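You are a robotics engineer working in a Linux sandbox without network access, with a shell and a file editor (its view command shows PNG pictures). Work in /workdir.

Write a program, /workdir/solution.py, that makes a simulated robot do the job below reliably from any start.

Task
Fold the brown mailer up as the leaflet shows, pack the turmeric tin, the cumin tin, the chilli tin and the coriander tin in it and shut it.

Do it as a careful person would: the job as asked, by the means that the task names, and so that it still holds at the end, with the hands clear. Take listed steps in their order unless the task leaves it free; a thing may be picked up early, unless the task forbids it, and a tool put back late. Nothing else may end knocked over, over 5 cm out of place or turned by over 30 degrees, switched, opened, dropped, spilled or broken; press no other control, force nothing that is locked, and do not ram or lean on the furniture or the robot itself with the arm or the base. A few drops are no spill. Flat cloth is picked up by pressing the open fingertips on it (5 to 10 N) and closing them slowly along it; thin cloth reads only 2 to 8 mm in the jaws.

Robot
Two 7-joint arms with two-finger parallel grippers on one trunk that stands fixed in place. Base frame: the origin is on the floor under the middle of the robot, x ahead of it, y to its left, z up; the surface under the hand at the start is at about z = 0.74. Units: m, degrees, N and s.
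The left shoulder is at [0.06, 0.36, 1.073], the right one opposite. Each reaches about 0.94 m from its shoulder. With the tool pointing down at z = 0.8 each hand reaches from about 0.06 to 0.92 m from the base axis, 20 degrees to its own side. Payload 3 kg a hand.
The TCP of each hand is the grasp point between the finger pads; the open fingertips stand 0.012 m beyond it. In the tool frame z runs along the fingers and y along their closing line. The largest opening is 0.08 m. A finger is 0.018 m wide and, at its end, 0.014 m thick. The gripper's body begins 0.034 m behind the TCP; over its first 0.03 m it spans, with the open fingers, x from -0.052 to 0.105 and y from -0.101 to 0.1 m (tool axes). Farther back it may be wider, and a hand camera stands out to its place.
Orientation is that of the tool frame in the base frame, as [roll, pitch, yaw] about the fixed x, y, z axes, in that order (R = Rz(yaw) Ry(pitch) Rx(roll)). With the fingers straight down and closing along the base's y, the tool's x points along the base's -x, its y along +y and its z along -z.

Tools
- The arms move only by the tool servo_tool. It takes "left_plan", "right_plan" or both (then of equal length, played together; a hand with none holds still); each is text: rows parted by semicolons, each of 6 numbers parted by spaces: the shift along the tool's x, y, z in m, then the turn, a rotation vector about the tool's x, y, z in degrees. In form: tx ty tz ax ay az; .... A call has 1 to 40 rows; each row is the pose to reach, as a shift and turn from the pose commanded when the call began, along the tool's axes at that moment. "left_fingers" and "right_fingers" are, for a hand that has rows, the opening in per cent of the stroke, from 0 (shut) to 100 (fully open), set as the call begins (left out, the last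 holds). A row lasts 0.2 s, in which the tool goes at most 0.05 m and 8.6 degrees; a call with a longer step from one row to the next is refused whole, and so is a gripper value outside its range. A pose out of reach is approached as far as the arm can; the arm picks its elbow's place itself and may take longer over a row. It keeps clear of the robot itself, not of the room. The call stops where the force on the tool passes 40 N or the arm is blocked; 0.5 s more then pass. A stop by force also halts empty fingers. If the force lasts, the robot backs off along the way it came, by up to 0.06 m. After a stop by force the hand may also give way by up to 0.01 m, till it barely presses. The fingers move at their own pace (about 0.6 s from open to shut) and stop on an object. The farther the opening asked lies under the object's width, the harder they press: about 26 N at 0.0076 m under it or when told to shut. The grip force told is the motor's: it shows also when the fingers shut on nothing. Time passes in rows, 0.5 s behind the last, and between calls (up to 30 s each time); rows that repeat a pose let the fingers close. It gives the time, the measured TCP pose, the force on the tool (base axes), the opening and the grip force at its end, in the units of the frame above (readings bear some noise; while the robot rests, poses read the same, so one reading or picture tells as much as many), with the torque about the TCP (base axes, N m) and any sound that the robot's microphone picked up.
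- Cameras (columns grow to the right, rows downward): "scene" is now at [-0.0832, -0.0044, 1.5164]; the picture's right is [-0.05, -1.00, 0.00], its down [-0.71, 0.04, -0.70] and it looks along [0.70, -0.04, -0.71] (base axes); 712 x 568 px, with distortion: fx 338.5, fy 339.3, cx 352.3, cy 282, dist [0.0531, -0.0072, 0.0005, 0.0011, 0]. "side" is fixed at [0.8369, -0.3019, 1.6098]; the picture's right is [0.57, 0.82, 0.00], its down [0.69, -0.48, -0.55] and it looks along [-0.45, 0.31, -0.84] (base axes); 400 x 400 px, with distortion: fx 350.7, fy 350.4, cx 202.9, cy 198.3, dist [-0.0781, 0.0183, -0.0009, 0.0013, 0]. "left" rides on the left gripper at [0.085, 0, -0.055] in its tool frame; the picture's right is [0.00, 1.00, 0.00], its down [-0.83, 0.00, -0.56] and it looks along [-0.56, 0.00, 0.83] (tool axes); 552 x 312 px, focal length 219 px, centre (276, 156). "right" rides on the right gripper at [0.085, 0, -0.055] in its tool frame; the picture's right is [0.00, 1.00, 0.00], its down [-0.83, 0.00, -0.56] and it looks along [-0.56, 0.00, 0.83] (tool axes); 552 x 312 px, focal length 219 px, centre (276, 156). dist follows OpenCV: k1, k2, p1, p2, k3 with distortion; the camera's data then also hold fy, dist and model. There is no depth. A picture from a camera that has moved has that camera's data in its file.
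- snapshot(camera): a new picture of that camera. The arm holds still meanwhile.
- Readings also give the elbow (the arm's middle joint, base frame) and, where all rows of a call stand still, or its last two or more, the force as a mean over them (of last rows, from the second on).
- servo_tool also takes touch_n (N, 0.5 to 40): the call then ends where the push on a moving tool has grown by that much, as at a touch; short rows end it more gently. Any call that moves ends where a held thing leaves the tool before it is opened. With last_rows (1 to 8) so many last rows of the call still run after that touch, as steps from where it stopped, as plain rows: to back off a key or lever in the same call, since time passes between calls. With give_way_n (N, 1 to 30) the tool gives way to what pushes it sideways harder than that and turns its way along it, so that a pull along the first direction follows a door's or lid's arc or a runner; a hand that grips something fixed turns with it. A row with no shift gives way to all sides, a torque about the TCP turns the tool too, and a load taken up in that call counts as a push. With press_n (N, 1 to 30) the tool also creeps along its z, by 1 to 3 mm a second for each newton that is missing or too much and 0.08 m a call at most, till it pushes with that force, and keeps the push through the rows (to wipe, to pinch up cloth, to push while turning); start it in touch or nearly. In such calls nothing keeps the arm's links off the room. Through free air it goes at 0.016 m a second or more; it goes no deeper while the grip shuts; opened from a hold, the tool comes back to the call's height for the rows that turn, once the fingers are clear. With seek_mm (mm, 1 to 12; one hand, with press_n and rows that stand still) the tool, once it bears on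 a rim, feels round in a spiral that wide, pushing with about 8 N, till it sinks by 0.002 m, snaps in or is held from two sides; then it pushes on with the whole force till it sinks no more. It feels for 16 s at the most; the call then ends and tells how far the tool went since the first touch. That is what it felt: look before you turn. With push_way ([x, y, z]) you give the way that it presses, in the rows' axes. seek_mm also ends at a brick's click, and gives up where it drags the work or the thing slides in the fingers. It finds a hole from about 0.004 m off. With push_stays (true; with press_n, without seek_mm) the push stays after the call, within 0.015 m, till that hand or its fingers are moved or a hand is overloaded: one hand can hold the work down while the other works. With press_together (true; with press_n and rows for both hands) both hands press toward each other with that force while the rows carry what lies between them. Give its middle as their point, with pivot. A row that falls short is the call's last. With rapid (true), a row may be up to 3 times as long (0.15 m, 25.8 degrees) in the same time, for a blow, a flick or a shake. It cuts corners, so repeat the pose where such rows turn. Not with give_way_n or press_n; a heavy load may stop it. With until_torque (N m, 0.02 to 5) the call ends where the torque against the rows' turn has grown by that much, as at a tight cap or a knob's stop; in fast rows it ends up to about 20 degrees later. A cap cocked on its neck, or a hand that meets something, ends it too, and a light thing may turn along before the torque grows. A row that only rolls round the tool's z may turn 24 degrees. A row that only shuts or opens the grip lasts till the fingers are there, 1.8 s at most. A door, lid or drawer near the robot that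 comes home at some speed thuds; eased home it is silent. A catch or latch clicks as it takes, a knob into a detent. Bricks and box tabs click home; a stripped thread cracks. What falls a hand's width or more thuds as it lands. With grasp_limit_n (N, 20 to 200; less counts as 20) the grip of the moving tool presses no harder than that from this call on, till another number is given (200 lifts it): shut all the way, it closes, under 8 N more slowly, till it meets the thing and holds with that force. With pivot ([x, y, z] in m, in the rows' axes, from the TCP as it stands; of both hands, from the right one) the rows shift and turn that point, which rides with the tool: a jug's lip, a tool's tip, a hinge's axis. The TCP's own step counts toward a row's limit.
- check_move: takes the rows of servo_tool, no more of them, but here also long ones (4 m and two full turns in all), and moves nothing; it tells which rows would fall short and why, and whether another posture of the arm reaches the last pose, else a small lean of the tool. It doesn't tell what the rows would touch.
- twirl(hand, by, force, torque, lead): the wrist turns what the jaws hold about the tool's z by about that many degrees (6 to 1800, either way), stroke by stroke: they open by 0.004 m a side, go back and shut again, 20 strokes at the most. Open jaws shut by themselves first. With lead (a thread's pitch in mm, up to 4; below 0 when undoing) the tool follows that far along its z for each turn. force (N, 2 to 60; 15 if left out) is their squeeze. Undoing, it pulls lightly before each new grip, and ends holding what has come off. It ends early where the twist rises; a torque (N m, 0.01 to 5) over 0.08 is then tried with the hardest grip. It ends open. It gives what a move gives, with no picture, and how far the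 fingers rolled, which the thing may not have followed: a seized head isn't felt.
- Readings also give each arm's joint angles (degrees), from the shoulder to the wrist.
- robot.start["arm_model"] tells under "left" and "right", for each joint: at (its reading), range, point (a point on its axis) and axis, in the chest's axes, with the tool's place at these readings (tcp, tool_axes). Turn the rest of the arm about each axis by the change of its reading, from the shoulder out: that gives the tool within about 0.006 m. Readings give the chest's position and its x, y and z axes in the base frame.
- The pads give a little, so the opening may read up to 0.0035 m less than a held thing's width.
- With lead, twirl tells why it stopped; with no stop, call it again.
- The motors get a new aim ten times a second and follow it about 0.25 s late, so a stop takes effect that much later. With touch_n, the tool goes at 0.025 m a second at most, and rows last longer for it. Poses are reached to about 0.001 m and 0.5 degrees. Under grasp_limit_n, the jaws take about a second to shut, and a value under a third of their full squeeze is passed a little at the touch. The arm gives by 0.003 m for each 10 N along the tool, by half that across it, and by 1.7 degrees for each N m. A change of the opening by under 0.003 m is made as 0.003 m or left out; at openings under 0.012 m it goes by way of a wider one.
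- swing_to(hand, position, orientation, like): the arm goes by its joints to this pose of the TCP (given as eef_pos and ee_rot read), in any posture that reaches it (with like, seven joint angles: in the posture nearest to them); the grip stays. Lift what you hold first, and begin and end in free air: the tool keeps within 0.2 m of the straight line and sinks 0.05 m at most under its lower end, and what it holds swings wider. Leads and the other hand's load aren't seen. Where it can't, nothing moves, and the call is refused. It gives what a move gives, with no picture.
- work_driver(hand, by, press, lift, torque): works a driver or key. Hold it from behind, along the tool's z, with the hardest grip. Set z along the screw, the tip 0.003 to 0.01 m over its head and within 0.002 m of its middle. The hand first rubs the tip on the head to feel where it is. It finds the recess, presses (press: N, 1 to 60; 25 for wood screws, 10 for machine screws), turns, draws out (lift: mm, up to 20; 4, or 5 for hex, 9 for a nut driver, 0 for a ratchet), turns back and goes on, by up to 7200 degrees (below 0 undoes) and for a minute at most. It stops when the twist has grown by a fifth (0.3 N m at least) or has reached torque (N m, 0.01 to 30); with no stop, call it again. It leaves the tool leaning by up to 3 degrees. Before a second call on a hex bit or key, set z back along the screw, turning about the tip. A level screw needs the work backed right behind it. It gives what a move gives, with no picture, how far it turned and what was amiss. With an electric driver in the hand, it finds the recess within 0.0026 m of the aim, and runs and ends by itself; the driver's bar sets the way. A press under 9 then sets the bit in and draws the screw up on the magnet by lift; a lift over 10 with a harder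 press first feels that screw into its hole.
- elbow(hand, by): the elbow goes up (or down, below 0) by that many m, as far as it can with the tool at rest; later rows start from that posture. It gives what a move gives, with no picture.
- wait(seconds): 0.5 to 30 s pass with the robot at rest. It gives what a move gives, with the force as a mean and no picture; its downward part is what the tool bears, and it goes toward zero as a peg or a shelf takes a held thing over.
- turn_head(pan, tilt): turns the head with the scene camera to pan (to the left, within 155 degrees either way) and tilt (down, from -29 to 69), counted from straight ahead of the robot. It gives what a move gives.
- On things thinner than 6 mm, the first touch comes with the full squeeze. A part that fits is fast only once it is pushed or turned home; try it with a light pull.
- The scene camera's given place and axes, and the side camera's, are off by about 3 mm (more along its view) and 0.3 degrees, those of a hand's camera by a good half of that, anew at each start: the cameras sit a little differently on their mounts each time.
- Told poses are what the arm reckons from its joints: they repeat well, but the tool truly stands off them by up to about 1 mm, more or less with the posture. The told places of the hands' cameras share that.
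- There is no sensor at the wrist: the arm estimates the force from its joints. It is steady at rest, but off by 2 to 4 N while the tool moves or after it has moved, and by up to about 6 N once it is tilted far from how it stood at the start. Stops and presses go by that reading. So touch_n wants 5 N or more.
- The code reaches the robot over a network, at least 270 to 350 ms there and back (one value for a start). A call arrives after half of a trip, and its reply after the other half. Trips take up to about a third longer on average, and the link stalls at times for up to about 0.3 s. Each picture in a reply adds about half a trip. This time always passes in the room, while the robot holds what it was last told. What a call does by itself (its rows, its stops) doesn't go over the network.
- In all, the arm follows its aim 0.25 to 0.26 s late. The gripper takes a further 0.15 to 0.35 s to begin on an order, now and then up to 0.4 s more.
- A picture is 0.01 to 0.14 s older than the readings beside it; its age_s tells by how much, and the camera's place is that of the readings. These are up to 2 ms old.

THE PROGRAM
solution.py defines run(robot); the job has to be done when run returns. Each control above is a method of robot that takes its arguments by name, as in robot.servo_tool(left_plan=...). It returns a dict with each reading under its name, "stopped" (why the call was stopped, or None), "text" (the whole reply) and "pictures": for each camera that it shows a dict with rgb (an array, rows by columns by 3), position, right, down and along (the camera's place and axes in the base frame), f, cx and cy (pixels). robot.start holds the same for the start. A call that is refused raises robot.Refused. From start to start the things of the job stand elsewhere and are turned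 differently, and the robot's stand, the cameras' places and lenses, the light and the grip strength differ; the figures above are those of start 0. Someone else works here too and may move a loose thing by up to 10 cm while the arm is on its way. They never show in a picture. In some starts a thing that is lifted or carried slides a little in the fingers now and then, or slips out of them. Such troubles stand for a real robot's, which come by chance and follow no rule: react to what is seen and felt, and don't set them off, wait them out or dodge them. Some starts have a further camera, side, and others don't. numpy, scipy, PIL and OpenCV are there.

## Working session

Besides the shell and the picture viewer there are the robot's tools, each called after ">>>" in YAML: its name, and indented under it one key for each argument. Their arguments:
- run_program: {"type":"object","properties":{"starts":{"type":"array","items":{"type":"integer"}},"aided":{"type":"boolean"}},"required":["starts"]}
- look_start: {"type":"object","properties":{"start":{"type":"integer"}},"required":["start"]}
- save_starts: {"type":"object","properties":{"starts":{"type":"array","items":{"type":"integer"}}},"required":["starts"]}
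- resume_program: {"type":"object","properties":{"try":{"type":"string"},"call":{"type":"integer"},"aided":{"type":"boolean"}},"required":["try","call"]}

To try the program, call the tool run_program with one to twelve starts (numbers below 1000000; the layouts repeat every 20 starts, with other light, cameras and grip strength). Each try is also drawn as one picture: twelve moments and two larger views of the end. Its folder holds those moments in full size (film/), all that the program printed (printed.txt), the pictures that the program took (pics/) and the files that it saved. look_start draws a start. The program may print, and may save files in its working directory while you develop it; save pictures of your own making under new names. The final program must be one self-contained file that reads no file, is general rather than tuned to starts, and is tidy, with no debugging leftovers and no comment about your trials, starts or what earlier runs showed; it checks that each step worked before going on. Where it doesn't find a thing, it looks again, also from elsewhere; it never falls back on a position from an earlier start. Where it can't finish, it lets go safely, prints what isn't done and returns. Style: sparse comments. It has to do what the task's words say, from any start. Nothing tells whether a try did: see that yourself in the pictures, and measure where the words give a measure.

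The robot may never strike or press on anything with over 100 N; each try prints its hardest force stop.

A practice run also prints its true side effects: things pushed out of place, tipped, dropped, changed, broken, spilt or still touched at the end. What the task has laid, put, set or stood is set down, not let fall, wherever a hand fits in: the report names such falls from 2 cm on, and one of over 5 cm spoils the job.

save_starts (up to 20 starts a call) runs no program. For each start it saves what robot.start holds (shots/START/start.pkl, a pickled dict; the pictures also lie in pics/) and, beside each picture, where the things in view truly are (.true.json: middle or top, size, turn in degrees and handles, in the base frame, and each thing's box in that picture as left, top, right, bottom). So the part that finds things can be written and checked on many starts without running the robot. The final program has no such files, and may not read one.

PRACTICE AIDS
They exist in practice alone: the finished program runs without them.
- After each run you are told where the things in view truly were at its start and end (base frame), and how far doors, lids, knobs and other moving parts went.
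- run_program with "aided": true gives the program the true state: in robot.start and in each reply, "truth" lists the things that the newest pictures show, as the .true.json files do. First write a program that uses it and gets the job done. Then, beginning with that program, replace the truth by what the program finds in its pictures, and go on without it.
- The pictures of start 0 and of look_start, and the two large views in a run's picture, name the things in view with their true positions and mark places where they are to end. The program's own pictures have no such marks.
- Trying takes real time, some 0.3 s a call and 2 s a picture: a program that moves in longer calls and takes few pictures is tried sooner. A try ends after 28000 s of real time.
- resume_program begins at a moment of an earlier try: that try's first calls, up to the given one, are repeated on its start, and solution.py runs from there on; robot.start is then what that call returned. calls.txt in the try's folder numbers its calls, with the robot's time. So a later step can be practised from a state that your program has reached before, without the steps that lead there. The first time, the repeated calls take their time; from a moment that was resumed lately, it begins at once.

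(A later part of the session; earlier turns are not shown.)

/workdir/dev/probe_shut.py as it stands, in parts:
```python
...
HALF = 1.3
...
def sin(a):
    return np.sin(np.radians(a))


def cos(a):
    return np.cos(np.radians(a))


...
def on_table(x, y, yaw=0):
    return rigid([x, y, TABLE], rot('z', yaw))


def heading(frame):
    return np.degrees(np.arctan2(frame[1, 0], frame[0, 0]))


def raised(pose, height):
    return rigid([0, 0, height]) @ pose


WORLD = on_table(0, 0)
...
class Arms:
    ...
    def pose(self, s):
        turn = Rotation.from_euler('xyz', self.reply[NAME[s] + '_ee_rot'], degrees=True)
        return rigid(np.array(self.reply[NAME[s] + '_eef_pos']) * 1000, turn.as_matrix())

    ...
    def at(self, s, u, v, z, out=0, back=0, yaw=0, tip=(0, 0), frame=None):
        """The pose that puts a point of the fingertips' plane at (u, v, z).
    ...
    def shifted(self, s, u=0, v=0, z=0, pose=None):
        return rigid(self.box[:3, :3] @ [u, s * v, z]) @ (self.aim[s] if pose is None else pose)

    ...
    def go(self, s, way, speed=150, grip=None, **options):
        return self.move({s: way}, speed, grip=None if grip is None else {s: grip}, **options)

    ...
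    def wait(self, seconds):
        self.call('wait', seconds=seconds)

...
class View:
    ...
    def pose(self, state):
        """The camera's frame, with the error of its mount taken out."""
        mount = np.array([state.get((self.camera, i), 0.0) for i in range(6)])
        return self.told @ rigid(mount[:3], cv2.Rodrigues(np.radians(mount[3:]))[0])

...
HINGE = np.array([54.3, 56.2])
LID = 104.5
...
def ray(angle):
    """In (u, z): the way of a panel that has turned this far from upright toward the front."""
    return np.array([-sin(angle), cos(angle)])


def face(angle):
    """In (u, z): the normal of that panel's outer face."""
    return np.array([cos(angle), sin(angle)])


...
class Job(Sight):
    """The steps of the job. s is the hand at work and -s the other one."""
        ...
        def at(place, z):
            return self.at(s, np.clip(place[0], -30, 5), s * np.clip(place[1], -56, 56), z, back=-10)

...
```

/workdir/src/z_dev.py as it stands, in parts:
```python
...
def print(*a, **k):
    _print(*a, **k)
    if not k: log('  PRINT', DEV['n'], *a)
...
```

```bash
cd /workdir && sed -n 566,760p src/c_steps.py
```

```text
            self.loose = [k for k in self.loose if k not in square]

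    # Wings, tuck flap and lid

    def on_wing(self, s, a, offset):
        u, v = HINGE[0] - 1 - 34 * sin(a) + HALF * cos(a), 82.2 + 34 * cos(a) + HALF * sin(a)
        return self.at(s, u, v, 122, out=75, yaw=90, tip=(0, -offset))

    def take_tuck(self, s):
        def at(z):
            return self.at(s, HINGE[0] - 1, -25, z, yaw=90)

        self.go(s, [self.at(s, 0, 200, 225, yaw=80), at(225)], 200, 70)
        if self.moved():
            raise Trouble('the mailer has been moved')
        self.go(s, at(188), 60)
        self.jaws(s, 0, 5)
        if not 1.5 < self.width(s) < 5:
            raise Trouble('the tuck flap is not in the jaws')

    def fold_wing(self, s):
        """Rolls the wing onto the lid, with the rear finger behind the lid."""
        start = self.on_wing(s, -20, 44)
        self.go(s, [self.at(s, 20, 270, 150, out=35, yaw=80), self.shifted(s, 0, 50, 15, start), start], 150, 60)
        self.go(s, [self.on_wing(s, a, 44) for a in range(0, 61, 15)]
                + [self.on_wing(s, a, 30) for a in (85, 100, 115)], 50)
        for a in (130, 147, 165):
            width = 34 * sin(a) + 4.5
            self.go(s, self.on_wing(s, a, width / 2), 40, width, hold=1)

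    def leave_wing(self, s):
        self.go(s, self.on_wing(s, 135, 25), 40, 50)
        self.go(s, [self.on_wing(s, 110, 25), self.on_wing(s, 80, 25), self.at(s, 30, 190, 135, out=70, yaw=90),
                    self.at(s, 20, 270, 170, out=20, yaw=60)], 120)

    def crease_tuck(self, s):
        def at(a, offset, reach):
            u, z = HINGE + [-1, LID] + reach * ray(a) + HALF * face(a)
            return self.at(s, u, -25, z, yaw=90, tip=(0, offset))

        self.jaws(s, 80, 3)
        self.go(s, [at(a, 40, 35) for a in range(0, 91, 15)] + [at(a, 54, 32) for a in (95, 106, 118)], 45)
        self.go(s, [at(85, 54, 32), raised(at(118, 54, 32), 70)], 100)

    def fold_flaps(self, s, tuck):
        """Folds a wing while the other hand holds the tuck flap, and then that flap if asked."""
        self.take_tuck(-s)
        self.fold_wing(s)
        expected = {NAME[s] + ' lid wing': 90}
        if tuck:
            self.go(s, self.at(s, HINGE[0] - 2.3, 52, 122, out=75, yaw=90), 20, 0, hold=5)
            if not 4.5 < self.width(s) < 16:
                raise Trouble('the wing is not in the jaws')
            self.crease_tuck(-s)
            self.rest(-s)
            expected = {NAME[s] + ' lid wing': 100, 'tuck flap': 54}
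        self.leave_wing(s)
        if not tuck:
            self.jaws(-s, 40, 3)
            self.go(-s, raised(self.aim[-s], 45), 100)
            self.go(-s, self.at(-s, 0, 200, 225, yaw=80), 200)
        self.rest_both()
        self.look(expected)

    def pin_box(self, s):
        def at(z, v=97):
            return self.at(s, -10, v, z, out=35, yaw=90)

        self.go(s, [at(120, 190), at(64)], 150, 56)
        self.go(s, at(59), 10)
        self.go(s, at(47.5), 4)

    def ease_wing(self, s):
        """Hooks the wing that was pinched flat and draws it back square."""
        def at(a):
            u = HINGE[0] - 65 * sin(self.state['lid']) - 45 * sin(a)
            return self.at(s, u + 6, 73 + 45 * cos(a), 120, out=75, back=-35, yaw=90, tip=(0, 14))

        front = self.shifted(s, -30, 0, 0, at(118))
        self.go(s, [self.at(s, 0, 250, 150, out=45, yaw=80), self.shifted(s, 0, 70, 0, front), front], 150, 0)
        self.go(s, [at(a) for a in (118, 104, 94, 86)], 25, hold=3)
        self.go(s, [at(98), self.shifted(s, -25, 0, 0, at(98))], 40)
        self.go(s, [self.shifted(s, 0, 70, 0, front), self.at(s, 0, 250, 170, out=45, yaw=80)])

    def shut_lid(self, s, gap=43.5, tuck=112):
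        """Straddles the tuck's crease: the front finger bends the tuck in as the rear one drives the lid."""
        def on_top(a, reach, back):
            u, z = HINGE + reach * ray(a) + HALF * face(a)
            return self.at(s, u, -15, z, back=back, out=8, yaw=90, tip=(9, gap / 2))

        def straddle(a):
            back = np.interp(a, [0, 50, 72], [25, 0, -12])
            front = HALF * face(a) + gap * np.array([-cos(back), sin(back)]) - LID * ray(a)
            return on_top(a, (HALF - front @ face(a + tuck)) / (ray(a) @ face(a + tuck)), back)

        first = np.clip(self.state['lid'] - 3, -3, 55)
        start = straddle(first)
        way = [self.shifted(s, u, 0, z, start) for u, z in np.outer([75, 48, 25], ray(first / 2 - 18))]
        self.go(s, [self.at(s, 0, 200, 235, yaw=80), *way[:2]], 150, gap)
        self.go(s, way[2:] + [straddle(a) for a in np.linspace(first, 72, 19)], 30)
        self.go(s, [on_top(73, 70, -5), on_top(75, 82, -5)], 20, gap + 6)
        self.go(s, [on_top(a, 82, -5) for a in (82, 87, 91.5)], 15)
        self.wait(20)
        self.go(s, raised(self.aim[s], 20), 15)
        self.go(s, raised(self.aim[s], 60))

    def shut(self):
        self.pin_box(R)
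        if self.state['lid'] < 20 and (self.state['left lid wing'] > 95 or not self.eased):
            self.ease_wing(L)
            self.eased = True
            self.rest(L)
            self.look({'left lid wing': 90})
        self.shut_lid(L)
        self.go(R, self.shifted(R, v=30, z=50))
        self.rest_both()
        self.wait(5)
        self.state['tuck flap'] = 88
        self.look({'lid': 90})
        if self.state['lid'] < 75:
            self.look({'tuck flap': 55})

    # The whole job

    def withdraw(self):
        """Lets go and takes both hands away."""
        self.aim, self.grasp = {s: self.pose(s) for s in NAME}, None
        for s in NAME:
            self.go(s, self.aim[s], grip=min(80, self.width(s) + 20), hold=3, soft=True)
            clear = self.aim[s] @ rigid([0, 0, -45])
            self.go(s, [clear, raised(clear, max(0, TABLE + 240 - clear[2, 3]))], 60, soft=True)
            self.go(s, self.at(s, 450, 280, 240, yaw=45, frame=WORLD), soft=True)
        self.rest_both()

    def achieve(self, what, done, action, *arguments):
        """Works at one step till it is seen to be done, starting afresh after trouble."""
        for _ in range(3):
            if done():
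                break
            try:
                action(*arguments)
            except Trouble as trouble:
                print(f'Starting again on {what}: {trouble}')
                self.withdraw()
                self.look({k: self.state[k] for k in self.loose})
        if not done():
            raise Trouble(what)

    def folded(self, name, least):
        return lambda: self.state[name] > least

    def work(self):
        self.rest_both()
        self.survey([(460, 200, 130, 50), (460, 200, 130, 130), (500, 200, 130, -20)])
        self.rest_both()
        self.find_tins()
        self.achieve('clearing the table', lambda: all(map(self.parked, self.tins.values())), self.park_tins)
        self.achieve('the front wall', self.folded('front wall', 72), self.raise_front)
        self.achieve('the back wall', self.folded('back wall', 60), self.raise_back)
        for s, end in ((R, 'back'), (L, 'back'), (L, 'front'), (R, 'front')):
            ear = f'{NAME[s]} {end} ear'
            self.achieve('the ' + ear, self.folded(ear, 55), self.fold_ear, s, end)
        for s in (R, L):
            self.achieve(f'the {NAME[s]} side wall', lambda: s in self.locked, self.fold_side, s)
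        self.left_posture = ELBOW_UP
        self.achieve('packing the tins', lambda: sum(map(self.boxed, self.tins.values())) == 4, self.pack_tins)
        self.achieve('the right wing', self.folded('right lid wing', 70), self.fold_flaps, R, False)
        self.achieve('the left wing and the tuck flap', self.folded('tuck flap', 30), self.fold_flaps, L, True)
        self.achieve('shutting the lid', self.folded('lid', 84), self.shut)


def run(robot):
    job = Job(robot)
    try:
        job.work()
    except Trouble as trouble:
        print(f'Not done, with all that follows it: {trouble}')
        try:
            job.withdraw()
        except Trouble as blocked:
            print(f'The hands could not be taken away: {blocked}')
```

```bash
cd /workdir && cat src/a_core.py
```

```text
"""Folds the mailer, packs the four tins and shuts the lid.

Lengths are in mm and angles in degrees. The mailer's frame has its origin on the table under
the middle of the base: u runs toward the lid, v sideways (toward the hand in question), z up.
"""
from itertools import product

import cv2
import numpy as np
from numpy.linalg import inv, norm
from scipy.ndimage import maximum_filter1d
from scipy.optimize import linear_sum_assignment
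from scipy.spatial import ConvexHull
from scipy.spatial.transform import Rotation

L, R = 1, -1
NAME = {L: 'left', R: 'right'}
TABLE = 740.0
TIP = 12.4
HALF = 1.3
TINS = ('turmeric', 'cumin', 'chilli', 'coriander')
ELBOW_UP = np.array([17, 3, -7, 144, 1, 33, -35.0])
ELBOW_OUT = np.array([-68, 25, 75, 141, -38, 40, -8.0])


class Trouble(Exception):
    """A step did not go as planned."""


def sin(a):
    return np.sin(np.radians(a))


def cos(a):
    return np.cos(np.radians(a))


def rot(axis, angle):
    return Rotation.from_euler(axis, angle, degrees=True).as_matrix()


def rigid(shift, turn=np.eye(3)):
    pose = np.eye(4)
    pose[:3, :3], pose[:3, 3] = turn, shift
    return pose


def on_table(x, y, yaw=0):
    return rigid([x, y, TABLE], rot('z', yaw))


def heading(frame):
    return np.degrees(np.arctan2(frame[1, 0], frame[0, 0]))


def raised(pose, height):
    return rigid([0, 0, height]) @ pose


WORLD = on_table(0, 0)
DOWN = rot('y', 180)


def split(s, pose):
    """A hand's pose as place, lean and yaw; the yaw is unwrapped within the wrist's range."""
    turn = pose[:3, :3] @ DOWN.T
    lean = np.cross([0, 0, 1], turn[:, 2])
    lean *= np.arctan2(norm(lean), turn[2, 2]) / max(norm(lean), 1e-9)
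    yaw = heading(Rotation.from_rotvec(-lean).as_matrix() @ turn)
    return np.r_[pose[:3, 3], np.degrees(lean[:2]), (130 - s * yaw) % 360 - 130]


def join(s, q):
    lean = Rotation.from_rotvec([q[3], q[4], 0], degrees=True).as_matrix()
    return rigid(q[:3], lean @ rot('z', -s * q[5]) @ DOWN)


class Arms:
    """Both arms, moved along lists of poses."""

    def __init__(self, robot):
        self.robot, self.reply = robot, robot.start
        self.aim = {s: self.pose(s) for s in NAME}
        self.box = WORLD
        self.clicks = 0

    def pose(self, s):
        turn = Rotation.from_euler('xyz', self.reply[NAME[s] + '_ee_rot'], degrees=True)
        return rigid(np.array(self.reply[NAME[s] + '_eef_pos']) * 1000, turn.as_matrix())

    def width(self, s):
        return self.reply[NAME[s] + '_width'] * 1000

    def tip_height(self, s):
        return self.pose(s)[2, 3] - TABLE - TIP

    def at(self, s, u, v, z, out=0, back=0, yaw=0, tip=(0, 0), frame=None):
        """The pose that puts a point of the fingertips' plane at (u, v, z).

        The hand leans out to its own side and back toward the lid. At yaw 0 its camera is toward
        the robot, at 90 outward; tip is then (toward the camera, toward the lid).
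        """
        turn = rot('x', -s * out) @ rot('y', back) @ rot('z', -s * yaw) @ DOWN
        place = np.array([u, s * v, z]) - turn @ [tip[0], s * tip[1], TIP]
        return (self.box if frame is None else frame) @ rigid(place, turn)

    def shifted(self, s, u=0, v=0, z=0, pose=None):
        return rigid(self.box[:3, :3] @ [u, s * v, z]) @ (self.aim[s] if pose is None else pose)

    def over(self, s, goal, height):
        """A way to the goal that crosses no lower than this height of the TCP."""
        return [raised(p, max(0, TABLE + height - p[2, 3])) for p in (self.aim[s], goal)] + [goal]

    def rows(self, s, way, speed, turn):
        rows, here = [], split(s, self.aim[s])
        for pose in way if isinstance(way, list) else [way]:
            step = split(s, pose) - here
            seconds = max(norm(step[:3]) / speed, (norm(step[3:5]) + abs(step[5])) / turn)
            count = max(1, int(np.ceil(seconds / 0.2 - 1e-6)))
            rows += [join(s, here + step * (i + 1) / count) for i in range(count)]
            here = here + step
        return rows

    def plan(self, s, rows):
        steps = [inv(self.aim[s]) @ pose for pose in rows]
        steps = [[*d[:3, 3] / 1000, *Rotation.from_matrix(d[:3, :3]).as_rotvec(True)] for d in steps]
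        return '; '.join(' '.join(f'{x:.5f}' for x in step) for step in steps)

    def call(self, tool, **arguments):
        try:
            reply = getattr(self.robot, tool)(**arguments)
        except self.robot.Refused as refusal:
            raise Trouble(f'a move was refused ({refusal})')
        self.reply = {**self.reply, **reply}
        self.clicks += str(reply.get('heard')).count('click')
        return reply

    def move(self, ways, speed=150, turn=40, grip=None, hold=0, soft=False, **options):
        """Plays the ways together. A stop raises Trouble or, if soft, gives False."""
        rows = {s: self.rows(s, way, speed, turn) for s, way in ways.items()}
        count = max(map(len, rows.values())) + hold
        rows = {s: way + way[-1:] * (count - len(way)) for s, way in rows.items()}
        fingers = {NAME[s] + '_fingers': width / 0.8 for s, width in (grip or {}).items()}
        for first in range(0, count, 40):
            part = {s: way[first:first + 40] for s, way in rows.items()}
            plans = {NAME[s] + '_plan': self.plan(s, way) for s, way in part.items()}
            reply = self.call('servo_tool', **plans, **fingers, **options)
            self.aim.update({s: way[-1] for s, way in part.items()})
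            short = [s for s in rows if NAME[s] + ' hand out of reach' in reply['text']]
            if not (reply['stopped'] or short):
                continue
            meant = dict(self.aim)
            self.aim.update({s: self.pose(s) for s in (NAME if reply['stopped'] else short)})
            if soft:
                return False
            if short or 'held thing left' not in reply['stopped']:
                raise Trouble(reply['stopped'] or 'a pose was out of reach')
            # Card that slides off a finger stops the call too; go on from the nearest row.
            near = min(range(first, min(count, first + 40)), key=lambda i: sum(
                norm((rows[s][i] - self.aim[s])[:3, 3]) for s in rows))
            meant.update({s: way[near:] for s, way in rows.items()})
            return self.move(meant, speed, turn, grip, **options)
        return True

    def go(self, s, way, speed=150, grip=None, **options):
        return self.move({s: way}, speed, grip=None if grip is None else {s: grip}, **options)

    def jaws(self, s, width, hold=4):
        self.go(s, self.aim[s], grip=width, hold=hold)

    def wait(self, seconds):
        self.call('wait', seconds=seconds)

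    def swing(self, s, pose, like):
        turn = Rotation.from_matrix(pose[:3, :3]).as_euler('xyz', degrees=True)
        self.call('swing_to', hand=NAME[s], position=(pose[:3, 3] / 1000).tolist(),
                  orientation=turn.tolist(), like=like.tolist())
        self.aim[s] = pose
        if self.reply['stopped']:
            self.aim = {s: self.pose(s) for s in NAME}
            raise Trouble(self.reply['stopped'])

    def settle(self, s, pose, posture):
        """Brings a drifted elbow or wrist back, in stages so that the hand keeps near the pose."""
        for _ in range(5):
            joints = np.array(self.reply[NAME[s] + '_joint angles'])
            off = abs(posture - joints).max()
            stages = int((off + 25) // 35)
            for i in range(stages):
                self.swing(s, pose, joints + (posture - joints) * (i + 1) / stages * max(1, 18 / off))

    def snapshot(self, camera):
        return self.call('snapshot', camera=camera)['pictures'][camera]
```

```bash
cd /workdir && cat dev/probe_shut.py; cat dev/b.py; ls -d tries/* runs/* 2>/dev/null | tail -30; ls
```

```text
"""Folds the mailer, packs the four tins and shuts the lid.

Lengths are in mm and angles in degrees. The mailer's frame has its origin on the table under
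the middle of the base: u runs toward the lid, v sideways (toward the hand in question), z up.
"""
from itertools import product

import cv2
import numpy as np
from numpy.linalg import inv, norm
from scipy.ndimage import maximum_filter1d
from scipy.optimize import linear_sum_assignment
from scipy.spatial import ConvexHull
from scipy.spatial.transform import Rotation

L, R = 1, -1
NAME = {L: 'left', R: 'right'}
TABLE = 740.0
TIP = 12.4
HALF = 1.3
TINS = ('turmeric', 'cumin', 'chilli', 'coriander')
ELBOW_UP = np.array([17, 3, -7, 144, 1, 33, -35.0])
ELBOW_OUT = np.array([-68, 25, 75, 141, -38, 40, -8.0])


class Trouble(Exception):
    """A step did not go as planned."""


def sin(a):
    return np.sin(np.radians(a))


def cos(a):
    return np.cos(np.radians(a))


def rot(axis, angle):
    return Rotation.from_euler(axis, angle, degrees=True).as_matrix()


def rigid(shift, turn=np.eye(3)):
    pose = np.eye(4)
    pose[:3, :3], pose[:3, 3] = turn, shift
    return pose


def on_table(x, y, yaw=0):
    return rigid([x, y, TABLE], rot('z', yaw))


def heading(frame):
    return np.degrees(np.arctan2(frame[1, 0], frame[0, 0]))


def raised(pose, height):
    return rigid([0, 0, height]) @ pose


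WORLD = on_table(0, 0)
DOWN = rot('y', 180)


def split(s, pose):
    """A hand's pose as place, lean and yaw; the yaw is unwrapped within the wrist's range."""
    turn = pose[:3, :3] @ DOWN.T
    lean = np.cross([0, 0, 1], turn[:, 2])
    lean *= np.arctan2(norm(lean), turn[2, 2]) / max(norm(lean), 1e-9)
    yaw = heading(Rotation.from_rotvec(-lean).as_matrix() @ turn)
    return np.r_[pose[:3, 3], np.degrees(lean[:2]), (130 - s * yaw) % 360 - 130]


def join(s, q):
    lean = Rotation.from_rotvec([q[3], q[4], 0], degrees=True).as_matrix()
    return rigid(q[:3], lean @ rot('z', -s * q[5]) @ DOWN)


class Arms:
    """Both arms, moved along lists of poses."""

    def __init__(self, robot):
        self.robot, self.reply = robot, robot.start
        self.aim = {s: self.pose(s) for s in NAME}
        self.box = WORLD
        self.clicks = 0

    def pose(self, s):
        turn = Rotation.from_euler('xyz', self.reply[NAME[s] + '_ee_rot'], degrees=True)
        return rigid(np.array(self.reply[NAME[s] + '_eef_pos']) * 1000, turn.as_matrix())

    def width(self, s):
        return self.reply[NAME[s] + '_width'] * 1000

    def tip_height(self, s):
        return self.pose(s)[2, 3] - TABLE - TIP

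    def at(self, s, u, v, z, out=0, back=0, yaw=0, tip=(0, 0), frame=None):
        """The pose that puts a point of the fingertips' plane at (u, v, z).

        The hand leans out to its own side and back toward the lid. At yaw 0 its camera is toward
        the robot, at 90 outward; tip is then (toward the camera, toward the lid).
        """
        turn = rot('x', -s * out) @ rot('y', back) @ rot('z', -s * yaw) @ DOWN
        place = np.array([u, s * v, z]) - turn @ [tip[0], s * tip[1], TIP]
        return (self.box if frame is None else frame) @ rigid(place, turn)

    def shifted(self, s, u=0, v=0, z=0, pose=None):
        return rigid(self.box[:3, :3] @ [u, s * v, z]) @ (self.aim[s] if pose is None else pose)

    def over(self, s, goal, height):
        """A way to the goal that crosses no lower than this height of the TCP."""
        return [raised(p, max(0, TABLE + height - p[2, 3])) for p in (self.aim[s], goal)] + [goal]

    def rows(self, s, way, speed, turn):
        rows, here = [], split(s, self.aim[s])
        for pose in way if isinstance(way, list) else [way]:
            step = split(s, pose) - here
            seconds = max(norm(step[:3]) / speed, (norm(step[3:5]) + abs(step[5])) / turn)
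            count = max(1, int(np.ceil(seconds / 0.2 - 1e-6)))
            rows += [join(s, here + step * (i + 1) / count) for i in range(count)]
            here = here + step
        return rows

    def plan(self, s, rows):
        steps = [inv(self.aim[s]) @ pose for pose in rows]
        steps = [[*d[:3, 3] / 1000, *Rotation.from_matrix(d[:3, :3]).as_rotvec(True)] for d in steps]
        return '; '.join(' '.join(f'{x:.5f}' for x in step) for step in steps)

    def call(self, tool, **arguments):
        try:
            reply = getattr(self.robot, tool)(**arguments)
        except self.robot.Refused as refusal:
            raise Trouble(f'a move was refused ({refusal})')
        self.reply = {**self.reply, **reply}
        self.clicks += str(reply.get('heard')).count('click')
        return reply

    def move(self, ways, speed=150, turn=40, grip=None, hold=0, soft=False, **options):
        """Plays the ways together. A stop raises Trouble or, if soft, gives False."""
        rows = {s: self.rows(s, way, speed, turn) for s, way in ways.items()}
        count = max(map(len, rows.values())) + hold
        rows = {s: way + way[-1:] * (count - len(way)) for s, way in rows.items()}
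        fingers = {NAME[s] + '_fingers': width / 0.8 for s, width in (grip or {}).items()}
        for first in range(0, count, 40):
            part = {s: way[first:first + 40] for s, way in rows.items()}
            plans = {NAME[s] + '_plan': self.plan(s, way) for s, way in part.items()}
            reply = self.call('servo_tool', **plans, **fingers, **options)
            self.aim.update({s: way[-1] for s, way in part.items()})
            short = [s for s in rows if NAME[s] + ' hand out of reach' in reply['text']]
            if not (reply['stopped'] or short):
                continue
            meant = dict(self.aim)
            self.aim.update({s: self.pose(s) for s in (NAME if reply['stopped'] else short)})
            if soft:
                return False
            if short or 'held thing left' not in reply['stopped']:
                raise Trouble(reply['stopped'] or 'a pose was out of reach')
            # Card that slides off a finger stops the call too; go on from the nearest row.
            near = min(range(first, min(count, first + 40)), key=lambda i: sum(
                norm((rows[s][i] - self.aim[s])[:3, 3]) for s in rows))
            meant.update({s: way[near:] for s, way in rows.items()})
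            return self.move(meant, speed, turn, grip, **options)
        return True

    def go(self, s, way, speed=150, grip=None, **options):
        return self.move({s: way}, speed, grip=None if grip is None else {s: grip}, **options)

    def jaws(self, s, width, hold=4):
        self.go(s, self.aim[s], grip=width, hold=hold)

    def wait(self, seconds):
        self.call('wait', seconds=seconds)

    def swing(self, s, pose, like):
        turn = Rotation.from_matrix(pose[:3, :3]).as_euler('xyz', degrees=True)
        self.call('swing_to', hand=NAME[s], position=(pose[:3, 3] / 1000).tolist(),
                  orientation=turn.tolist(), like=like.tolist())
        self.aim[s] = pose
        if self.reply['stopped']:
            self.aim = {s: self.pose(s) for s in NAME}
            raise Trouble(self.reply['stopped'])

    def settle(self, s, pose, posture):
        """Brings a drifted elbow or wrist back, in stages so that the hand keeps near the pose."""
        for _ in range(5):
            joints = np.array(self.reply[NAME[s] + '_joint angles'])
            off = abs(posture - joints).max()
            stages = int((off + 25) // 35)
            for i in range(stages):
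                self.swing(s, pose, joints + (posture - joints) * (i + 1) / stages * max(1, 18 / off))

    def snapshot(self, camera):
        return self.call('snapshot', camera=camera)['pictures'][camera]




# The blank, laid flat: each panel's parent, a point and the axis of its crease, and its outline.

def mirrored(half):
    return half + [(u, -v) for u, v in half[::-1]]


PANELS = {
    'base': (None, None, None, mirrored([(-54.2, 93.2), (54.2, 93.2)])),
    'front wall': ('base', (-54.2, 0), (0, 1),
                   mirrored([(-98.5, 4), (-108.5, 11), (-108.5, 89.9), (-54.2, 89.9)])),
    'back wall': ('base', (54.2, 0), (0, -1), mirrored([(54.2, 89.9), (109, 89.9)])),
    'lid': ('back wall', (109, 0), (0, -1), mirrored([(109, 82.2), (213.5, 82.2)])),
    'tuck flap': ('lid', (213.5, 0), (0, -1),
                  mirrored([(213.5, 77.3), (243, 77.3), (253, 73.5), (260, 65), (262.5, 55)])),
}
EAR = [(57, 89.9), (57, 139.4), (92, 139.4), (106, 114.5), (107, 89.9)]
TABS = [(51.7, 155.1), (49, 208.4), (37, 208.4), (36, 211.2), (20, 211.2), (19, 208.4)]
WING = [(113, 82.2), (113, 90), (122, 103), (138, 117), (157, 127.5), (191, 127.5), (206.5, 82.2)]
for side in NAME:
    for part, parent, outline in (
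            ('front ear', 'front wall', [(-u, v) for u, v in EAR]),
            ('back ear', 'back wall', EAR),
            ('outer wall', 'base', [(55, 93.2), (55, 148.4), (-55, 148.4), (-55, 93.2)]),
            ('wall top', NAME[side] + ' outer wall', [(52, 148.4), (52, 155.1), (-52, 155.1), (-52, 148.4)]),
            ('inner wall', NAME[side] + ' wall top', TABS + [(-u, v) for u, v in TABS[::-1]]),
            ('lid wing', 'lid', WING)):
        PANELS[f'{NAME[side]} {part}'] = (parent, (0, side * outline[0][1]), (side, 0),
                                          [(u, side * v) for u, v in outline])
SLOTS = [[(a * 17, b * 84), (a * 39.5, b * 84), (a * 39.5, b * 88.6), (a * 17, b * 88.6)]
         for a in (1, -1) for b in (1, -1)]


def edge_pieces():
    """Short pieces of every panel's rim, on both faces: panel, crease, ends and a point inside."""
    names, pieces = list(PANELS), []
    shapes = [np.float32(panel[3]) for panel in PANELS.values()]
    for i, shape in [*enumerate(shapes), *((0, np.float32(slot)) for slot in SLOTS)]:
        for a, b in zip(shape, np.roll(shape, 1, 0)):
            if norm(b - a) < 6:
                continue
            ends = np.linspace(a, b, max(1, round(norm(b - a) / 12)) + 1)
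            for p, q in zip(ends, ends[1:]):
                middle, across = (p + q) / 2, np.array([a[1] - b[1], b[0] - a[0]]) / norm(b - a)
                across *= cv2.pointPolygonTest(shapes[i], (middle + across).tolist(), False)
                beyond = [j for j, other in enumerate(shapes) if j != i
                          and cv2.pointPolygonTest(other, (middle - across / 2).tolist(), False) > 0]
                crease = names[max(i, beyond[0])] if beyond else None
                pieces += [(i, crease, [[*x, z, 1] for x in (p, q, middle + 5 * across)]) for z in (0, 2 * HALF)]
    owners, creases, points = zip(*pieces)
    return np.array(owners), creases, np.array(points)


OWNER, CREASE, PIECES = edge_pieces()
PLACE = {'x': 10, 'y': 10, 'yaw': 5}
HAND_CAMERA = rigid([85, 0, -55], rot('y', -34) @ rot('z', 90))
HULLS = [ConvexHull(panel[3]).equations for panel in PANELS.values()]


def panel_frames(state):
    frames = {'base': on_table(state['x'], state['y'], state['yaw'])}
    for name, (parent, point, axis, _) in PANELS.items():
        if parent:
            turn, point = cv2.Rodrigues(np.radians(state[name]) * np.r_[axis, 0.0])[0], np.r_[point, HALF]
            frames[name] = frames[parent] @ rigid(point - turn @ point, turn)
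    return np.array(list(frames.values()))


def piece_points(state):
    return np.einsum('nij,nkj->nki', panel_frames(state)[OWNER, :3], PIECES)


def hidden(state, points, eye):
    """Which of the points a panel hides from the eye."""
    result = np.zeros(len(points), bool)
    for frame, hull in zip(panel_frames(state), HULLS):
        local, local_eye = ((p - frame[:3, 3]) @ frame[:3, :3] - [0, 0, HALF] for p in (points, eye))
        share = local[:, 2] / (local[:, 2] - local_eye[2] + 1e-9)
        hit = local[:, :2] + share[:, None] * (local_eye[:2] - local[:, :2])
        result |= (share > 0) & (share < 1) & ((hit @ hull[:, :2].T + hull[:, 2]).max(1) < -0.05)
    return result


def table_grid(xs, ys, height=0):
    x, y = np.meshgrid(xs, ys, indexing='ij')
    return np.stack([x, y, np.full(x.shape, TABLE + height)], -1)


class View:
    """A picture, with its colours scaled so that wood grain and noise count little."""

    def __init__(self, camera, picture, width=None):
        self.camera, self.lens = camera, picture
        self.told = rigid(np.array(picture['position']) * 1000,
                          np.array([picture[k] for k in ('right', 'down', 'along')]).T)
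        log = np.log(cv2.GaussianBlur(picture['rgb'].astype('f'), (0, 0), 0.7) + 6)
        self.clear = np.ones(log.shape[:2], 'f')
        if width is not None:
            self.mask_fingers(width)
        # Colour as redness, yellowness and brightness, counted from that of the table.
        colour = log @ np.float32([[1, 0, 0], [-1, 1, 1], [0, -1, 0]])
        table = self.project({}, table_grid(range(400, 660, 10), range(-420, 421, 10)))
        table = self.read(colour, table)[self.read(self.clear, table) > 0.9]
        table = table if len(table) > 100 else colour.reshape(-1, 3)
        warmth = table[:, :2].sum(1)
        self.colour = colour - np.median(table[warmth >= np.median(warmth)], axis=0)
        self.pale = np.clip((-0.12 - self.colour[..., :2].sum(2)) / 0.18, 0, 1)
        self.brown = self.clear * (self.pale < 0.6) * (abs(self.colour[..., 0] - 0.1) < 0.3)
        steps = np.concatenate([np.gradient(log, axis=k)[self.brown > 0][::7] for k in (0, 1)])
        calm = steps = np.r_[steps, 0.01 * np.eye(3)]
        for _ in range(4):
            whiten = np.linalg.cholesky(inv(calm.T @ calm / len(calm) + 1e-7 * np.eye(3)))
            calm = steps[norm(steps @ whiten, axis=1) < 3.2]
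        self.plain = (log @ whiten).astype('f')

    def mask_fingers(self, width):
        tool = self.told @ inv(HAND_CAMERA)
        for s in NAME:
            for slices in (((14, 17), (-5, 17)), ((-5, 17), (-45, 36))):
                corners = [[x, s * (width / 2 + y), z, 1] for z, thick in slices
                           for x in (-11, 11) for y in (-2, thick)]
                pixels = self.project({}, np.array(corners) @ tool[:3].T).astype(np.int32)
                cv2.fillConvexPoly(self.clear, cv2.convexHull(pixels), 0)

    def pose(self, state):
        """The camera's frame, with the error of its mount taken out."""
        mount = np.array([state.get((self.camera, i), 0.0) for i in range(6)])
        return self.told @ rigid(mount[:3], cv2.Rodrigues(np.radians(mount[3:]))[0])

    def project(self, state, points):
        pose, lens = self.pose(state), self.lens
        x, y, z = np.moveaxis((points - pose[:3, 3]) @ pose[:3, :3], -1, 0)
        x, y = (np.where(z > 1, np.clip(c / np.maximum(z, 1), -1.8, 1.8), 1.8) for c in (x, y))
        k1, k2, p1, p2, k3 = lens.get('dist', np.zeros(5))
        r = x * x + y * y
        gain = 1 + r * (k1 + r * (k2 + r * k3))
        x, y = x * gain + 2 * p1 * x * y + p2 * (r + 2 * x * x), y * gain + p1 * (r + 2 * y * y) + 2 * p2 * x * y
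        return np.stack([lens['cx'] + lens['f'] * x, lens['cy'] + lens.get('fy', lens['f']) * y], -1)
< truncated lines 335-1111 >
...  shares = 0.8, 0.6, 0.4, 0.2, 0
        self.move({-s: [tipped(t) for t in shares], s: [under(198 + 3 * t, 16 - 3 * t) for t in shares]}, 50)
        self.go(-s, self.held(dz=-3), 10)
        self.go(s, [arc(a) for a in range(10, 81, 5)], 40)
        self.go(s, inner_finger(98, 86, 14), 40, turn=30)
        self.go(s, inner_finger(*self.curl(35, 42), 50), 20, 72, hold=3)
        self.go(s, [inner_finger(*self.curl(60, 42), 50), inner_finger(*self.curl(80, 36), 36)], 40)
        self.go(s, inner_finger(*self.curl(90, 38), 29, 20), 40, 58)
        self.squeeze_side(s, ((100, 16), (115, 10)))

    def on_lid(self, s, a):
        return self.at(s, 69.3 + 180 * cos(a), 60, 180 * sin(a), out=12, yaw=90)

    def prop_lid(self, s):
        """Leaves the front wall and pushes the back wall upright, so that its ear lies low."""
        self.jaws(s, 30, 2)
        self.grasp = None
        self.go(s, [self.shifted(s, z=45)] + [self.at(s, u, v, 235, out=12, yaw=90)
                                              for u, v in ((-54, 70), (150, 60))], 200)
        self.go(s, self.at(s, 145, 60, 175, out=12, yaw=90), 120, 0)
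        self.go(s, [self.on_lid(s, a) for a in np.linspace(70, 96, 6)], 50)

    def leave_lid(self, s):
        self.go(s, [self.on_lid(s, 75), self.at(s, 140, 200, 200, out=12, yaw=90)], 120)

    def lock_side(self, s):
        """Pinches the double wall, then presses its top with the palm till the tabs click."""
        def at(z, roll=0):
            return self.at(s, -8, 90.5 + 20 * sin(roll), z, out=-roll)

        def rock(depths, done):
            for depth in depths:
                z = (self.tip_height(s) if self.width(s) < 10 else min(self.tip_height(s), 13.5)) - depth
                self.go(s, [at(z, roll) for roll in (0, 3, 0.5, 2.5)], 10, turn=6, soft=True)
                if done():
                    return True
            self.go(s, at(self.tip_height(s)), 10)
            return False

        def clicked():
            return self.clicks > 0

        self.squeeze_side(s, ((130, 3), (145, 0), (160, 0)))
        self.clicks = 0
        for _ in range(6):
            self.go(s, at(19), 20)
            for _ in range(6):
                self.jaws(s, 0, 5)
                if self.width(s) < 10.5 or clicked():
                    break
                self.go(s, [at(21, -3), at(21, 3), at(19)], 10, turn=10)
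                if self.width(s) < 10.5 or clicked():
                    break
                self.jaws(s, self.width(s) + 4, 2)
            if self.width(s) < 10.5:
                rock([7, 9, 10], lambda: clicked() or self.tip_height(s) < 15)
                self.go(s, at(self.tip_height(s) + 0.5), 10)
            if clicked():
                break
            self.jaws(s, 13.8, 3)
            self.jaws(s, 10.3, 8)
            rock([7, 10, 12, 12, 13, 13], lambda: clicked() or self.width(s) > 11.6)
            if clicked():
                break
            self.go(s, at(self.tip_height(s)), 10)
            self.jaws(s, 16, 3)
        self.go(s, at(self.tip_height(s)), 10)
        self.jaws(s, 16)
        home = rock([8, 11, 12.5], lambda: self.tip_height(s) < 11.6)
        self.go(s, at(21), 40, 30, hold=4)
        self.go(s, self.shifted(s, z=70))
        return home or clicked()

    def fold_side(self, s):
        self.hold_front(-s)
        self.roll_side(s)
        if self.locked:
            self.let_go()
            self.rest(-s)
        else:
            self.prop_lid(-s)
        home = self.lock_side(s)
        if not self.locked:
            self.leave_lid(-s)
        self.rest_both()
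        square = {f'{NAME[s]} {part}': angle for part, angle in (
            ('front ear', 89.5), ('back ear', 89.5), ('outer wall', 89.5), ('wall top', 91), ('inner wall', 89))}
        square.update({'front wall': 89.5, 'back wall': 90.5})
        self.state.update(square)
        self.look({f'{NAME[s]} outer wall': 89.5})
        if home and self.state[f'{NAME[s]} outer wall'] > 80:
            self.locked.append(s)
            self.state.update(square)
            self.loose = [k for k in self.loose if k not in square]

    # Wings, tuck flap and lid

    def on_wing(self, s, a, offset):
        u, v = HINGE[0] - 1 - 34 * sin(a) + HALF * cos(a), 82.2 + 34 * cos(a) + HALF * sin(a)
        return self.at(s, u, v, 122, out=75, yaw=90, tip=(0, -offset))

    def take_tuck(self, s):
        def at(z):
            return self.at(s, HINGE[0] - 1, -25, z, yaw=90)

        self.go(s, [self.at(s, 0, 200, 225, yaw=80), at(225)], 200, 70)
        if self.moved():
            raise Trouble('the mailer has been moved')
        self.go(s, at(188), 60)
        self.jaws(s, 0, 5)
        if not 1.5 < self.width(s) < 5:
            raise Trouble('the tuck flap is not in the jaws')

    def fold_wing(self, s):
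        """Rolls the wing onto the lid, with the rear finger behind the lid."""
        start = self.on_wing(s, -20, 44)
        self.go(s, [self.at(s, 20, 270, 150, out=35, yaw=80), self.shifted(s, 0, 50, 15, start), start], 150, 60)
        self.go(s, [self.on_wing(s, a, 44) for a in range(0, 61, 15)]
                + [self.on_wing(s, a, 30) for a in (85, 100, 115)], 50)
        for a in (130, 147, 165):
            width = 34 * sin(a) + 4.5
            self.go(s, self.on_wing(s, a, width / 2), 40, width, hold=1)

    def leave_wing(self, s):
        self.go(s, self.on_wing(s, 135, 25), 40, 50)
        self.go(s, [self.on_wing(s, 110, 25), self.on_wing(s, 80, 25), self.at(s, 30, 190, 135, out=70, yaw=90),
                    self.at(s, 20, 270, 170, out=20, yaw=60)], 120)

    def crease_tuck(self, s):
        def at(a, offset, reach):
            u, z = HINGE + [-1, LID] + reach * ray(a) + HALF * face(a)
            return self.at(s, u, -25, z, yaw=90, tip=(0, offset))

        self.jaws(s, 80, 3)
        self.go(s, [at(a, 40, 35) for a in range(0, 91, 15)] + [at(a, 54, 32) for a in (95, 106, 118)], 45)
        self.go(s, [at(85, 54, 32), raised(at(118, 54, 32), 70)], 100)

    def fold_flaps(self, s, tuck):
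        """Folds a wing while the other hand holds the tuck flap, and then that flap if asked."""
        self.take_tuck(-s)
        self.fold_wing(s)
        expected = {NAME[s] + ' lid wing': 90}
        if tuck:
            self.go(s, self.at(s, HINGE[0] - 2.3, 52, 122, out=75, yaw=90), 20, 0, hold=5)
            if not 4.5 < self.width(s) < 16:
                raise Trouble('the wing is not in the jaws')
            self.crease_tuck(-s)
            self.rest(-s)
            expected = {NAME[s] + ' lid wing': 100, 'tuck flap': 54}
        self.leave_wing(s)
        if not tuck:
            self.jaws(-s, 40, 3)
            self.go(-s, raised(self.aim[-s], 45), 100)
            self.go(-s, self.at(-s, 0, 200, 225, yaw=80), 200)
        self.rest_both()
        self.look(expected)

    def pin_box(self, s):
        def at(z, v=97):
            return self.at(s, -10, v, z, out=35, yaw=90)

        self.go(s, [at(120, 190), at(64)], 150, 56)
        self.go(s, at(59), 10)
        self.go(s, at(47.5), 4)

    def ease_wing(self, s):
        """Hooks the wing that was pinched flat and draws it back square."""
        def at(a):
            u = HINGE[0] - 65 * sin(self.state['lid']) - 45 * sin(a)
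            return self.at(s, u + 6, 73 + 45 * cos(a), 120, out=75, back=-35, yaw=90, tip=(0, 14))

        front = self.shifted(s, -30, 0, 0, at(118))
        self.go(s, [self.at(s, 0, 250, 150, out=45, yaw=80), self.shifted(s, 0, 70, 0, front), front], 150, 0)
        self.go(s, [at(a) for a in (118, 104, 94, 86)], 25, hold=3)
        self.go(s, [at(98), self.shifted(s, -25, 0, 0, at(98))], 40)
        self.go(s, [self.shifted(s, 0, 70, 0, front), self.at(s, 0, 250, 170, out=45, yaw=80)])

    def shut_lid(self, s, gap=43.5, tuck=112):
        """Straddles the tuck's crease: the front finger bends the tuck in as the rear one drives the lid."""
        def on_top(a, reach, back):
            u, z = HINGE + reach * ray(a) + HALF * face(a)
            return self.at(s, u, -15, z, back=back, out=8, yaw=90, tip=(9, gap / 2))

        def straddle(a):
            back = np.interp(a, [0, 50, 72], [25, 0, -12])
            front = HALF * face(a) + gap * np.array([-cos(back), sin(back)]) - LID * ray(a)
            return on_top(a, (HALF - front @ face(a + tuck)) / (ray(a) @ face(a + tuck)), back)

        first = np.clip(self.state['lid'] - 3, -3, 55)
        start = straddle(first)
        way = [self.shifted(s, u, 0, z, start) for u, z in np.outer([75, 48, 25], ray(first / 2 - 18))]
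        self.go(s, [self.at(s, 0, 200, 235, yaw=80), *way[:2]], 150, gap)
        self.go(s, way[2:] + [straddle(a) for a in np.linspace(first, 72, 19)], 30)
        self.go(s, [on_top(73, 70, -5), on_top(75, 82, -5)], 20, gap + 6)
        self.go(s, [on_top(a, 82, -5) for a in (82, 87, 91.5)], 15)
        self.wait(20)
        self.go(s, raised(self.aim[s], 20), 15)
        self.go(s, raised(self.aim[s], 60))

    def shut(self):
        self.pin_box(R)
        if self.state['lid'] < 20 and (self.state['left lid wing'] > 95 or not self.eased):
            self.ease_wing(L)
            self.eased = True
            self.rest(L)
            self.look({'left lid wing': 90})
        self.shut_lid(L)
        self.go(R, self.shifted(R, v=30, z=50))
        self.rest_both()
        self.wait(5)
        self.state['tuck flap'] = 88
        self.look({'lid': 90})
        if self.state['lid'] < 75:
            self.look({'tuck flap': 55})

    # The whole job

    def withdraw(self):
        """Lets go and takes both hands away."""
        self.aim, self.grasp = {s: self.pose(s) for s in NAME}, None
        for s in NAME:
            self.go(s, self.aim[s], grip=min(80, self.width(s) + 20), hold=3, soft=True)
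            clear = self.aim[s] @ rigid([0, 0, -45])
            self.go(s, [clear, raised(clear, max(0, TABLE + 240 - clear[2, 3]))], 60, soft=True)
            self.go(s, self.at(s, 450, 280, 240, yaw=45, frame=WORLD), soft=True)
        self.rest_both()

    def achieve(self, what, done, action, *arguments):
        """Works at one step till it is seen to be done, starting afresh after trouble."""
        for _ in range(3):
            if done():
                break
            try:
                action(*arguments)
            except Trouble as trouble:
                print(f'Starting again on {what}: {trouble}')
                self.withdraw()
                self.look({k: self.state[k] for k in self.loose})
        if not done():
            raise Trouble(what)

    def folded(self, name, least):
        return lambda: self.state[name] > least

    def work(self):
        self.rest_both()
        self.survey([(460, 200, 130, 50), (460, 200, 130, 130), (500, 200, 130, -20)])
        self.rest_both()
        self.find_tins()
        self.achieve('clearing the table', lambda: all(map(self.parked, self.tins.values())), self.park_tins)
        self.achieve('the front wall', self.folded('front wall', 72), self.raise_front)
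        self.achieve('the back wall', self.folded('back wall', 60), self.raise_back)
        for s, end in ((R, 'back'), (L, 'back'), (L, 'front'), (R, 'front')):
            ear = f'{NAME[s]} {end} ear'
            self.achieve('the ' + ear, self.folded(ear, 55), self.fold_ear, s, end)
        for s in (R, L):
            self.achieve(f'the {NAME[s]} side wall', lambda: s in self.locked, self.fold_side, s)
        self.left_posture = ELBOW_UP
        self.achieve('packing the tins', lambda: sum(map(self.boxed, self.tins.values())) == 4, self.pack_tins)
        self.achieve('the right wing', self.folded('right lid wing', 70), self.fold_flaps, R, False)
        self.achieve('the left wing and the tuck flap', self.folded('tuck flap', 30), self.fold_flaps, L, True)
        self.achieve('shutting the lid', self.folded('lid', 84), self.shut)


def run(robot):
    job = Job(robot)
    try:
        job.work()
    except Trouble as trouble:
        print(f'Not done, with all that follows it: {trouble}')
        try:
            job.withdraw()
        except Trouble as blocked:
            print(f'The hands could not be taken away: {blocked}')

def run(robot):
    j = Job(robot); s = L; gap, tuck = 43.5, 112
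    def on_top(a, reach, back):
        u, z = HINGE + reach * ray(a) + HALF * face(a)
        return j.at(s, u, -15, z, back=back, out=8, yaw=90, tip=(9, gap / 2))
    def straddle(a):
        back = np.interp(a, [0, 50, 72], [25, 0, -12])
        front = HALF * face(a) + gap * np.array([-cos(back), sin(back)]) - LID * ray(a)
        return on_top(a, (HALF - front @ face(a + tuck)) / (ray(a) @ face(a + tuck)), back)
    first = -3; u, z = 48 * ray(first / 2 - 18)
    F = j.pose(L) @ inv(j.shifted(s, u, 0, z, straddle(first))) @ WORLD
    j.box = on_table(F[0, 3], F[1, 3], heading(F)); print(F[:3, 3].round(1), round(heading(F), 1))
    def show(t):
        r = j.reply; T = {x['name'][13:]: x for x in r.get('truth', [])}; n = lambda k: T[k]['now'] if k in T else np.nan
        tip = HINGE + LID * ray(n('lid')) + 49 * ray(n('lid') + n('tuck flap'))
        print(t, np.round(r['left_force']), np.round(r['right_force']), [T[k]['pivot'][0] for k in ('front wall', 'back wall', 'right outer wall') if k in T], n('lid'), n('tuck flap'), n('back wall'), tip.round(1), (r.get('stopped') or '')[:90])
    show('s'); u, z = 25 * ray(first / 2 - 18)
    j.go(s, [j.shifted(s, u, 0, z, straddle(first))] + [straddle(a) for a in np.linspace(first, 72, 19)[:-2]], 30, soft=True); show(64)
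    j.go(s, [straddle(68), straddle(72)], 30, soft=True); show(72)
#!/usr/bin/env python3
"""b.py sight|final [fine=a,b] [RUN CALL  (body of the resumed main on stdin; j is the job)]"""
import sys,glob,base64,textwrap
a=sys.argv[1:]; mode=a.pop(0); rd=lambda f:open('/workdir/src/'+f).read()
src=rd('a_core.py')+rd('b_model.py')+rd('b_sight.py')+rd('c_steps.py')
if mode!='final':
    src+=rd('z_dev.py')
    if a and a[0].startswith('fine='): src+=f"DEV['fine']=set({a.pop(0)[5:].split(',')})\n"
    if a:
        d=sorted(glob.glob(f'/workdir/runs/{a[0]}*'))[0]; blob=base64.b64encode(open(f'{d}/state{a[1]}.pkl','rb').read())
        src+=f"def run(robot):\n    j=resume(robot,{blob},{a[1]})\n    try:\n"+textwrap.indent(sys.stdin.read(),' '*8)+"    except Trouble as t: log('TROUBLE',t)\n    finish(j)\n"
compile(src,'s','exec'); open('/workdir/solution.py','w').write(src)
runs/077_start28
runs/077_start33
runs/077_start34
runs/077_start35
runs/077_start36
runs/077_start39
runs/077_start46
runs/078_start32
runs/078_start37
runs/078_start38
runs/078_start40
runs/078_start41
runs/078_start43
runs/078_start49
runs/078_start54
runs/078_start56
runs/078_start66
runs/079_start10019
runs/079_start1002
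runs/079_start2004
runs/079_start3005
runs/079_start4007
runs/079_start5008
runs/079_start6010
runs/079_start7011
runs/079_start8013
runs/079_start9015
runs/080_start2004
runs/081_start2004
runs/082_start2004
dev
pics
runs
shots
solution.py
src
start0
```

```bash
cd /workdir && cat > dev/probe_tail.py <<'EOF'

def run(robot):
    j = Job(robot); s = L; gap = 43.5
    def on_top(a, reach, back):
        u, z = HINGE + reach * ray(a) + HALF * face(a)
        return j.at(s, u, -15, z, back=back, out=8, yaw=90, tip=(9, gap / 2))
    def straddle(a):
        back = np.interp(a, [0, 50, 72], [25, 0, -12])
        tuck = np.interp(a, [45, 58, 66, 72], [112, 119, 119, 112])
        front = HALF * face(a) + gap * np.array([-cos(back), sin(back)]) - LID * ray(a)
        return on_top(a, (HALF - front @ face(a + tuck)) / (ray(a) @ face(a + tuck)), back)
    def old(a, tuck=112):
        back = np.interp(a, [0, 50, 72], [25, 0, -12])
        front = HALF * face(a) + gap * np.array([-cos(back), sin(back)]) - LID * ray(a)
        return on_top(a, (HALF - front @ face(a + tuck)) / (ray(a) @ face(a + tuck)), back)
    first = -3; u, z = 48 * ray(first / 2 - 18)
    F = j.pose(L) @ inv(j.shifted(s, u, 0, z, old(first))) @ WORLD
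    j.box = on_table(F[0, 3], F[1, 3], heading(F)); print(F[:3, 3].round(1), round(heading(F), 1))
    def show(t):
        r = j.reply; T = {x['name'][13:]: x for x in r.get('truth', [])}; n = lambda k: T[k]['now'] if k in T else np.nan
        tip = HINGE + LID * ray(n('lid')) + 49 * ray(n('lid') + n('tuck flap'))
        print(t, np.round(r['left_force']), np.round(r['right_force']), [T[k]['pivot'][0] for k in ('front wall', 'back wall') if k in T], n('lid'), n('tuck flap'), n('back wall'), n('left lid wing'), n('right lid wing'), tip.round(1), (r.get('stopped') or '')[:40])
    show('s'); u, z = 25 * ray(first / 2 - 18)
    A = np.linspace(first, 72, 19)
    j.go(s, [j.shifted(s, u, 0, z, straddle(first))] + [straddle(a) for a in A[:-4]], 30); show(A[-5].round())
    for a in A[-4:]:
        j.go(s, straddle(a), 30); show(a.round())
    j.go(s, [on_top(73, 70, -5), on_top(75, 82, -5)], 20, gap + 6); show('top')
    j.go(s, [on_top(a, 82, -5) for a in (82, 87, 91.5)], 15); show('home')
    j.wait(20); j.go(s, raised(j.aim[s], 20), 15); j.go(s, raised(j.aim[s], 60)); show('up')
    j.wait(30); j.wait(30); j.go(s, raised(j.aim[s], 5)); show('later')
EOF
cat dev/final_v1.py dev/probe_tail.py > solution.py
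```

```text
(no output)
```

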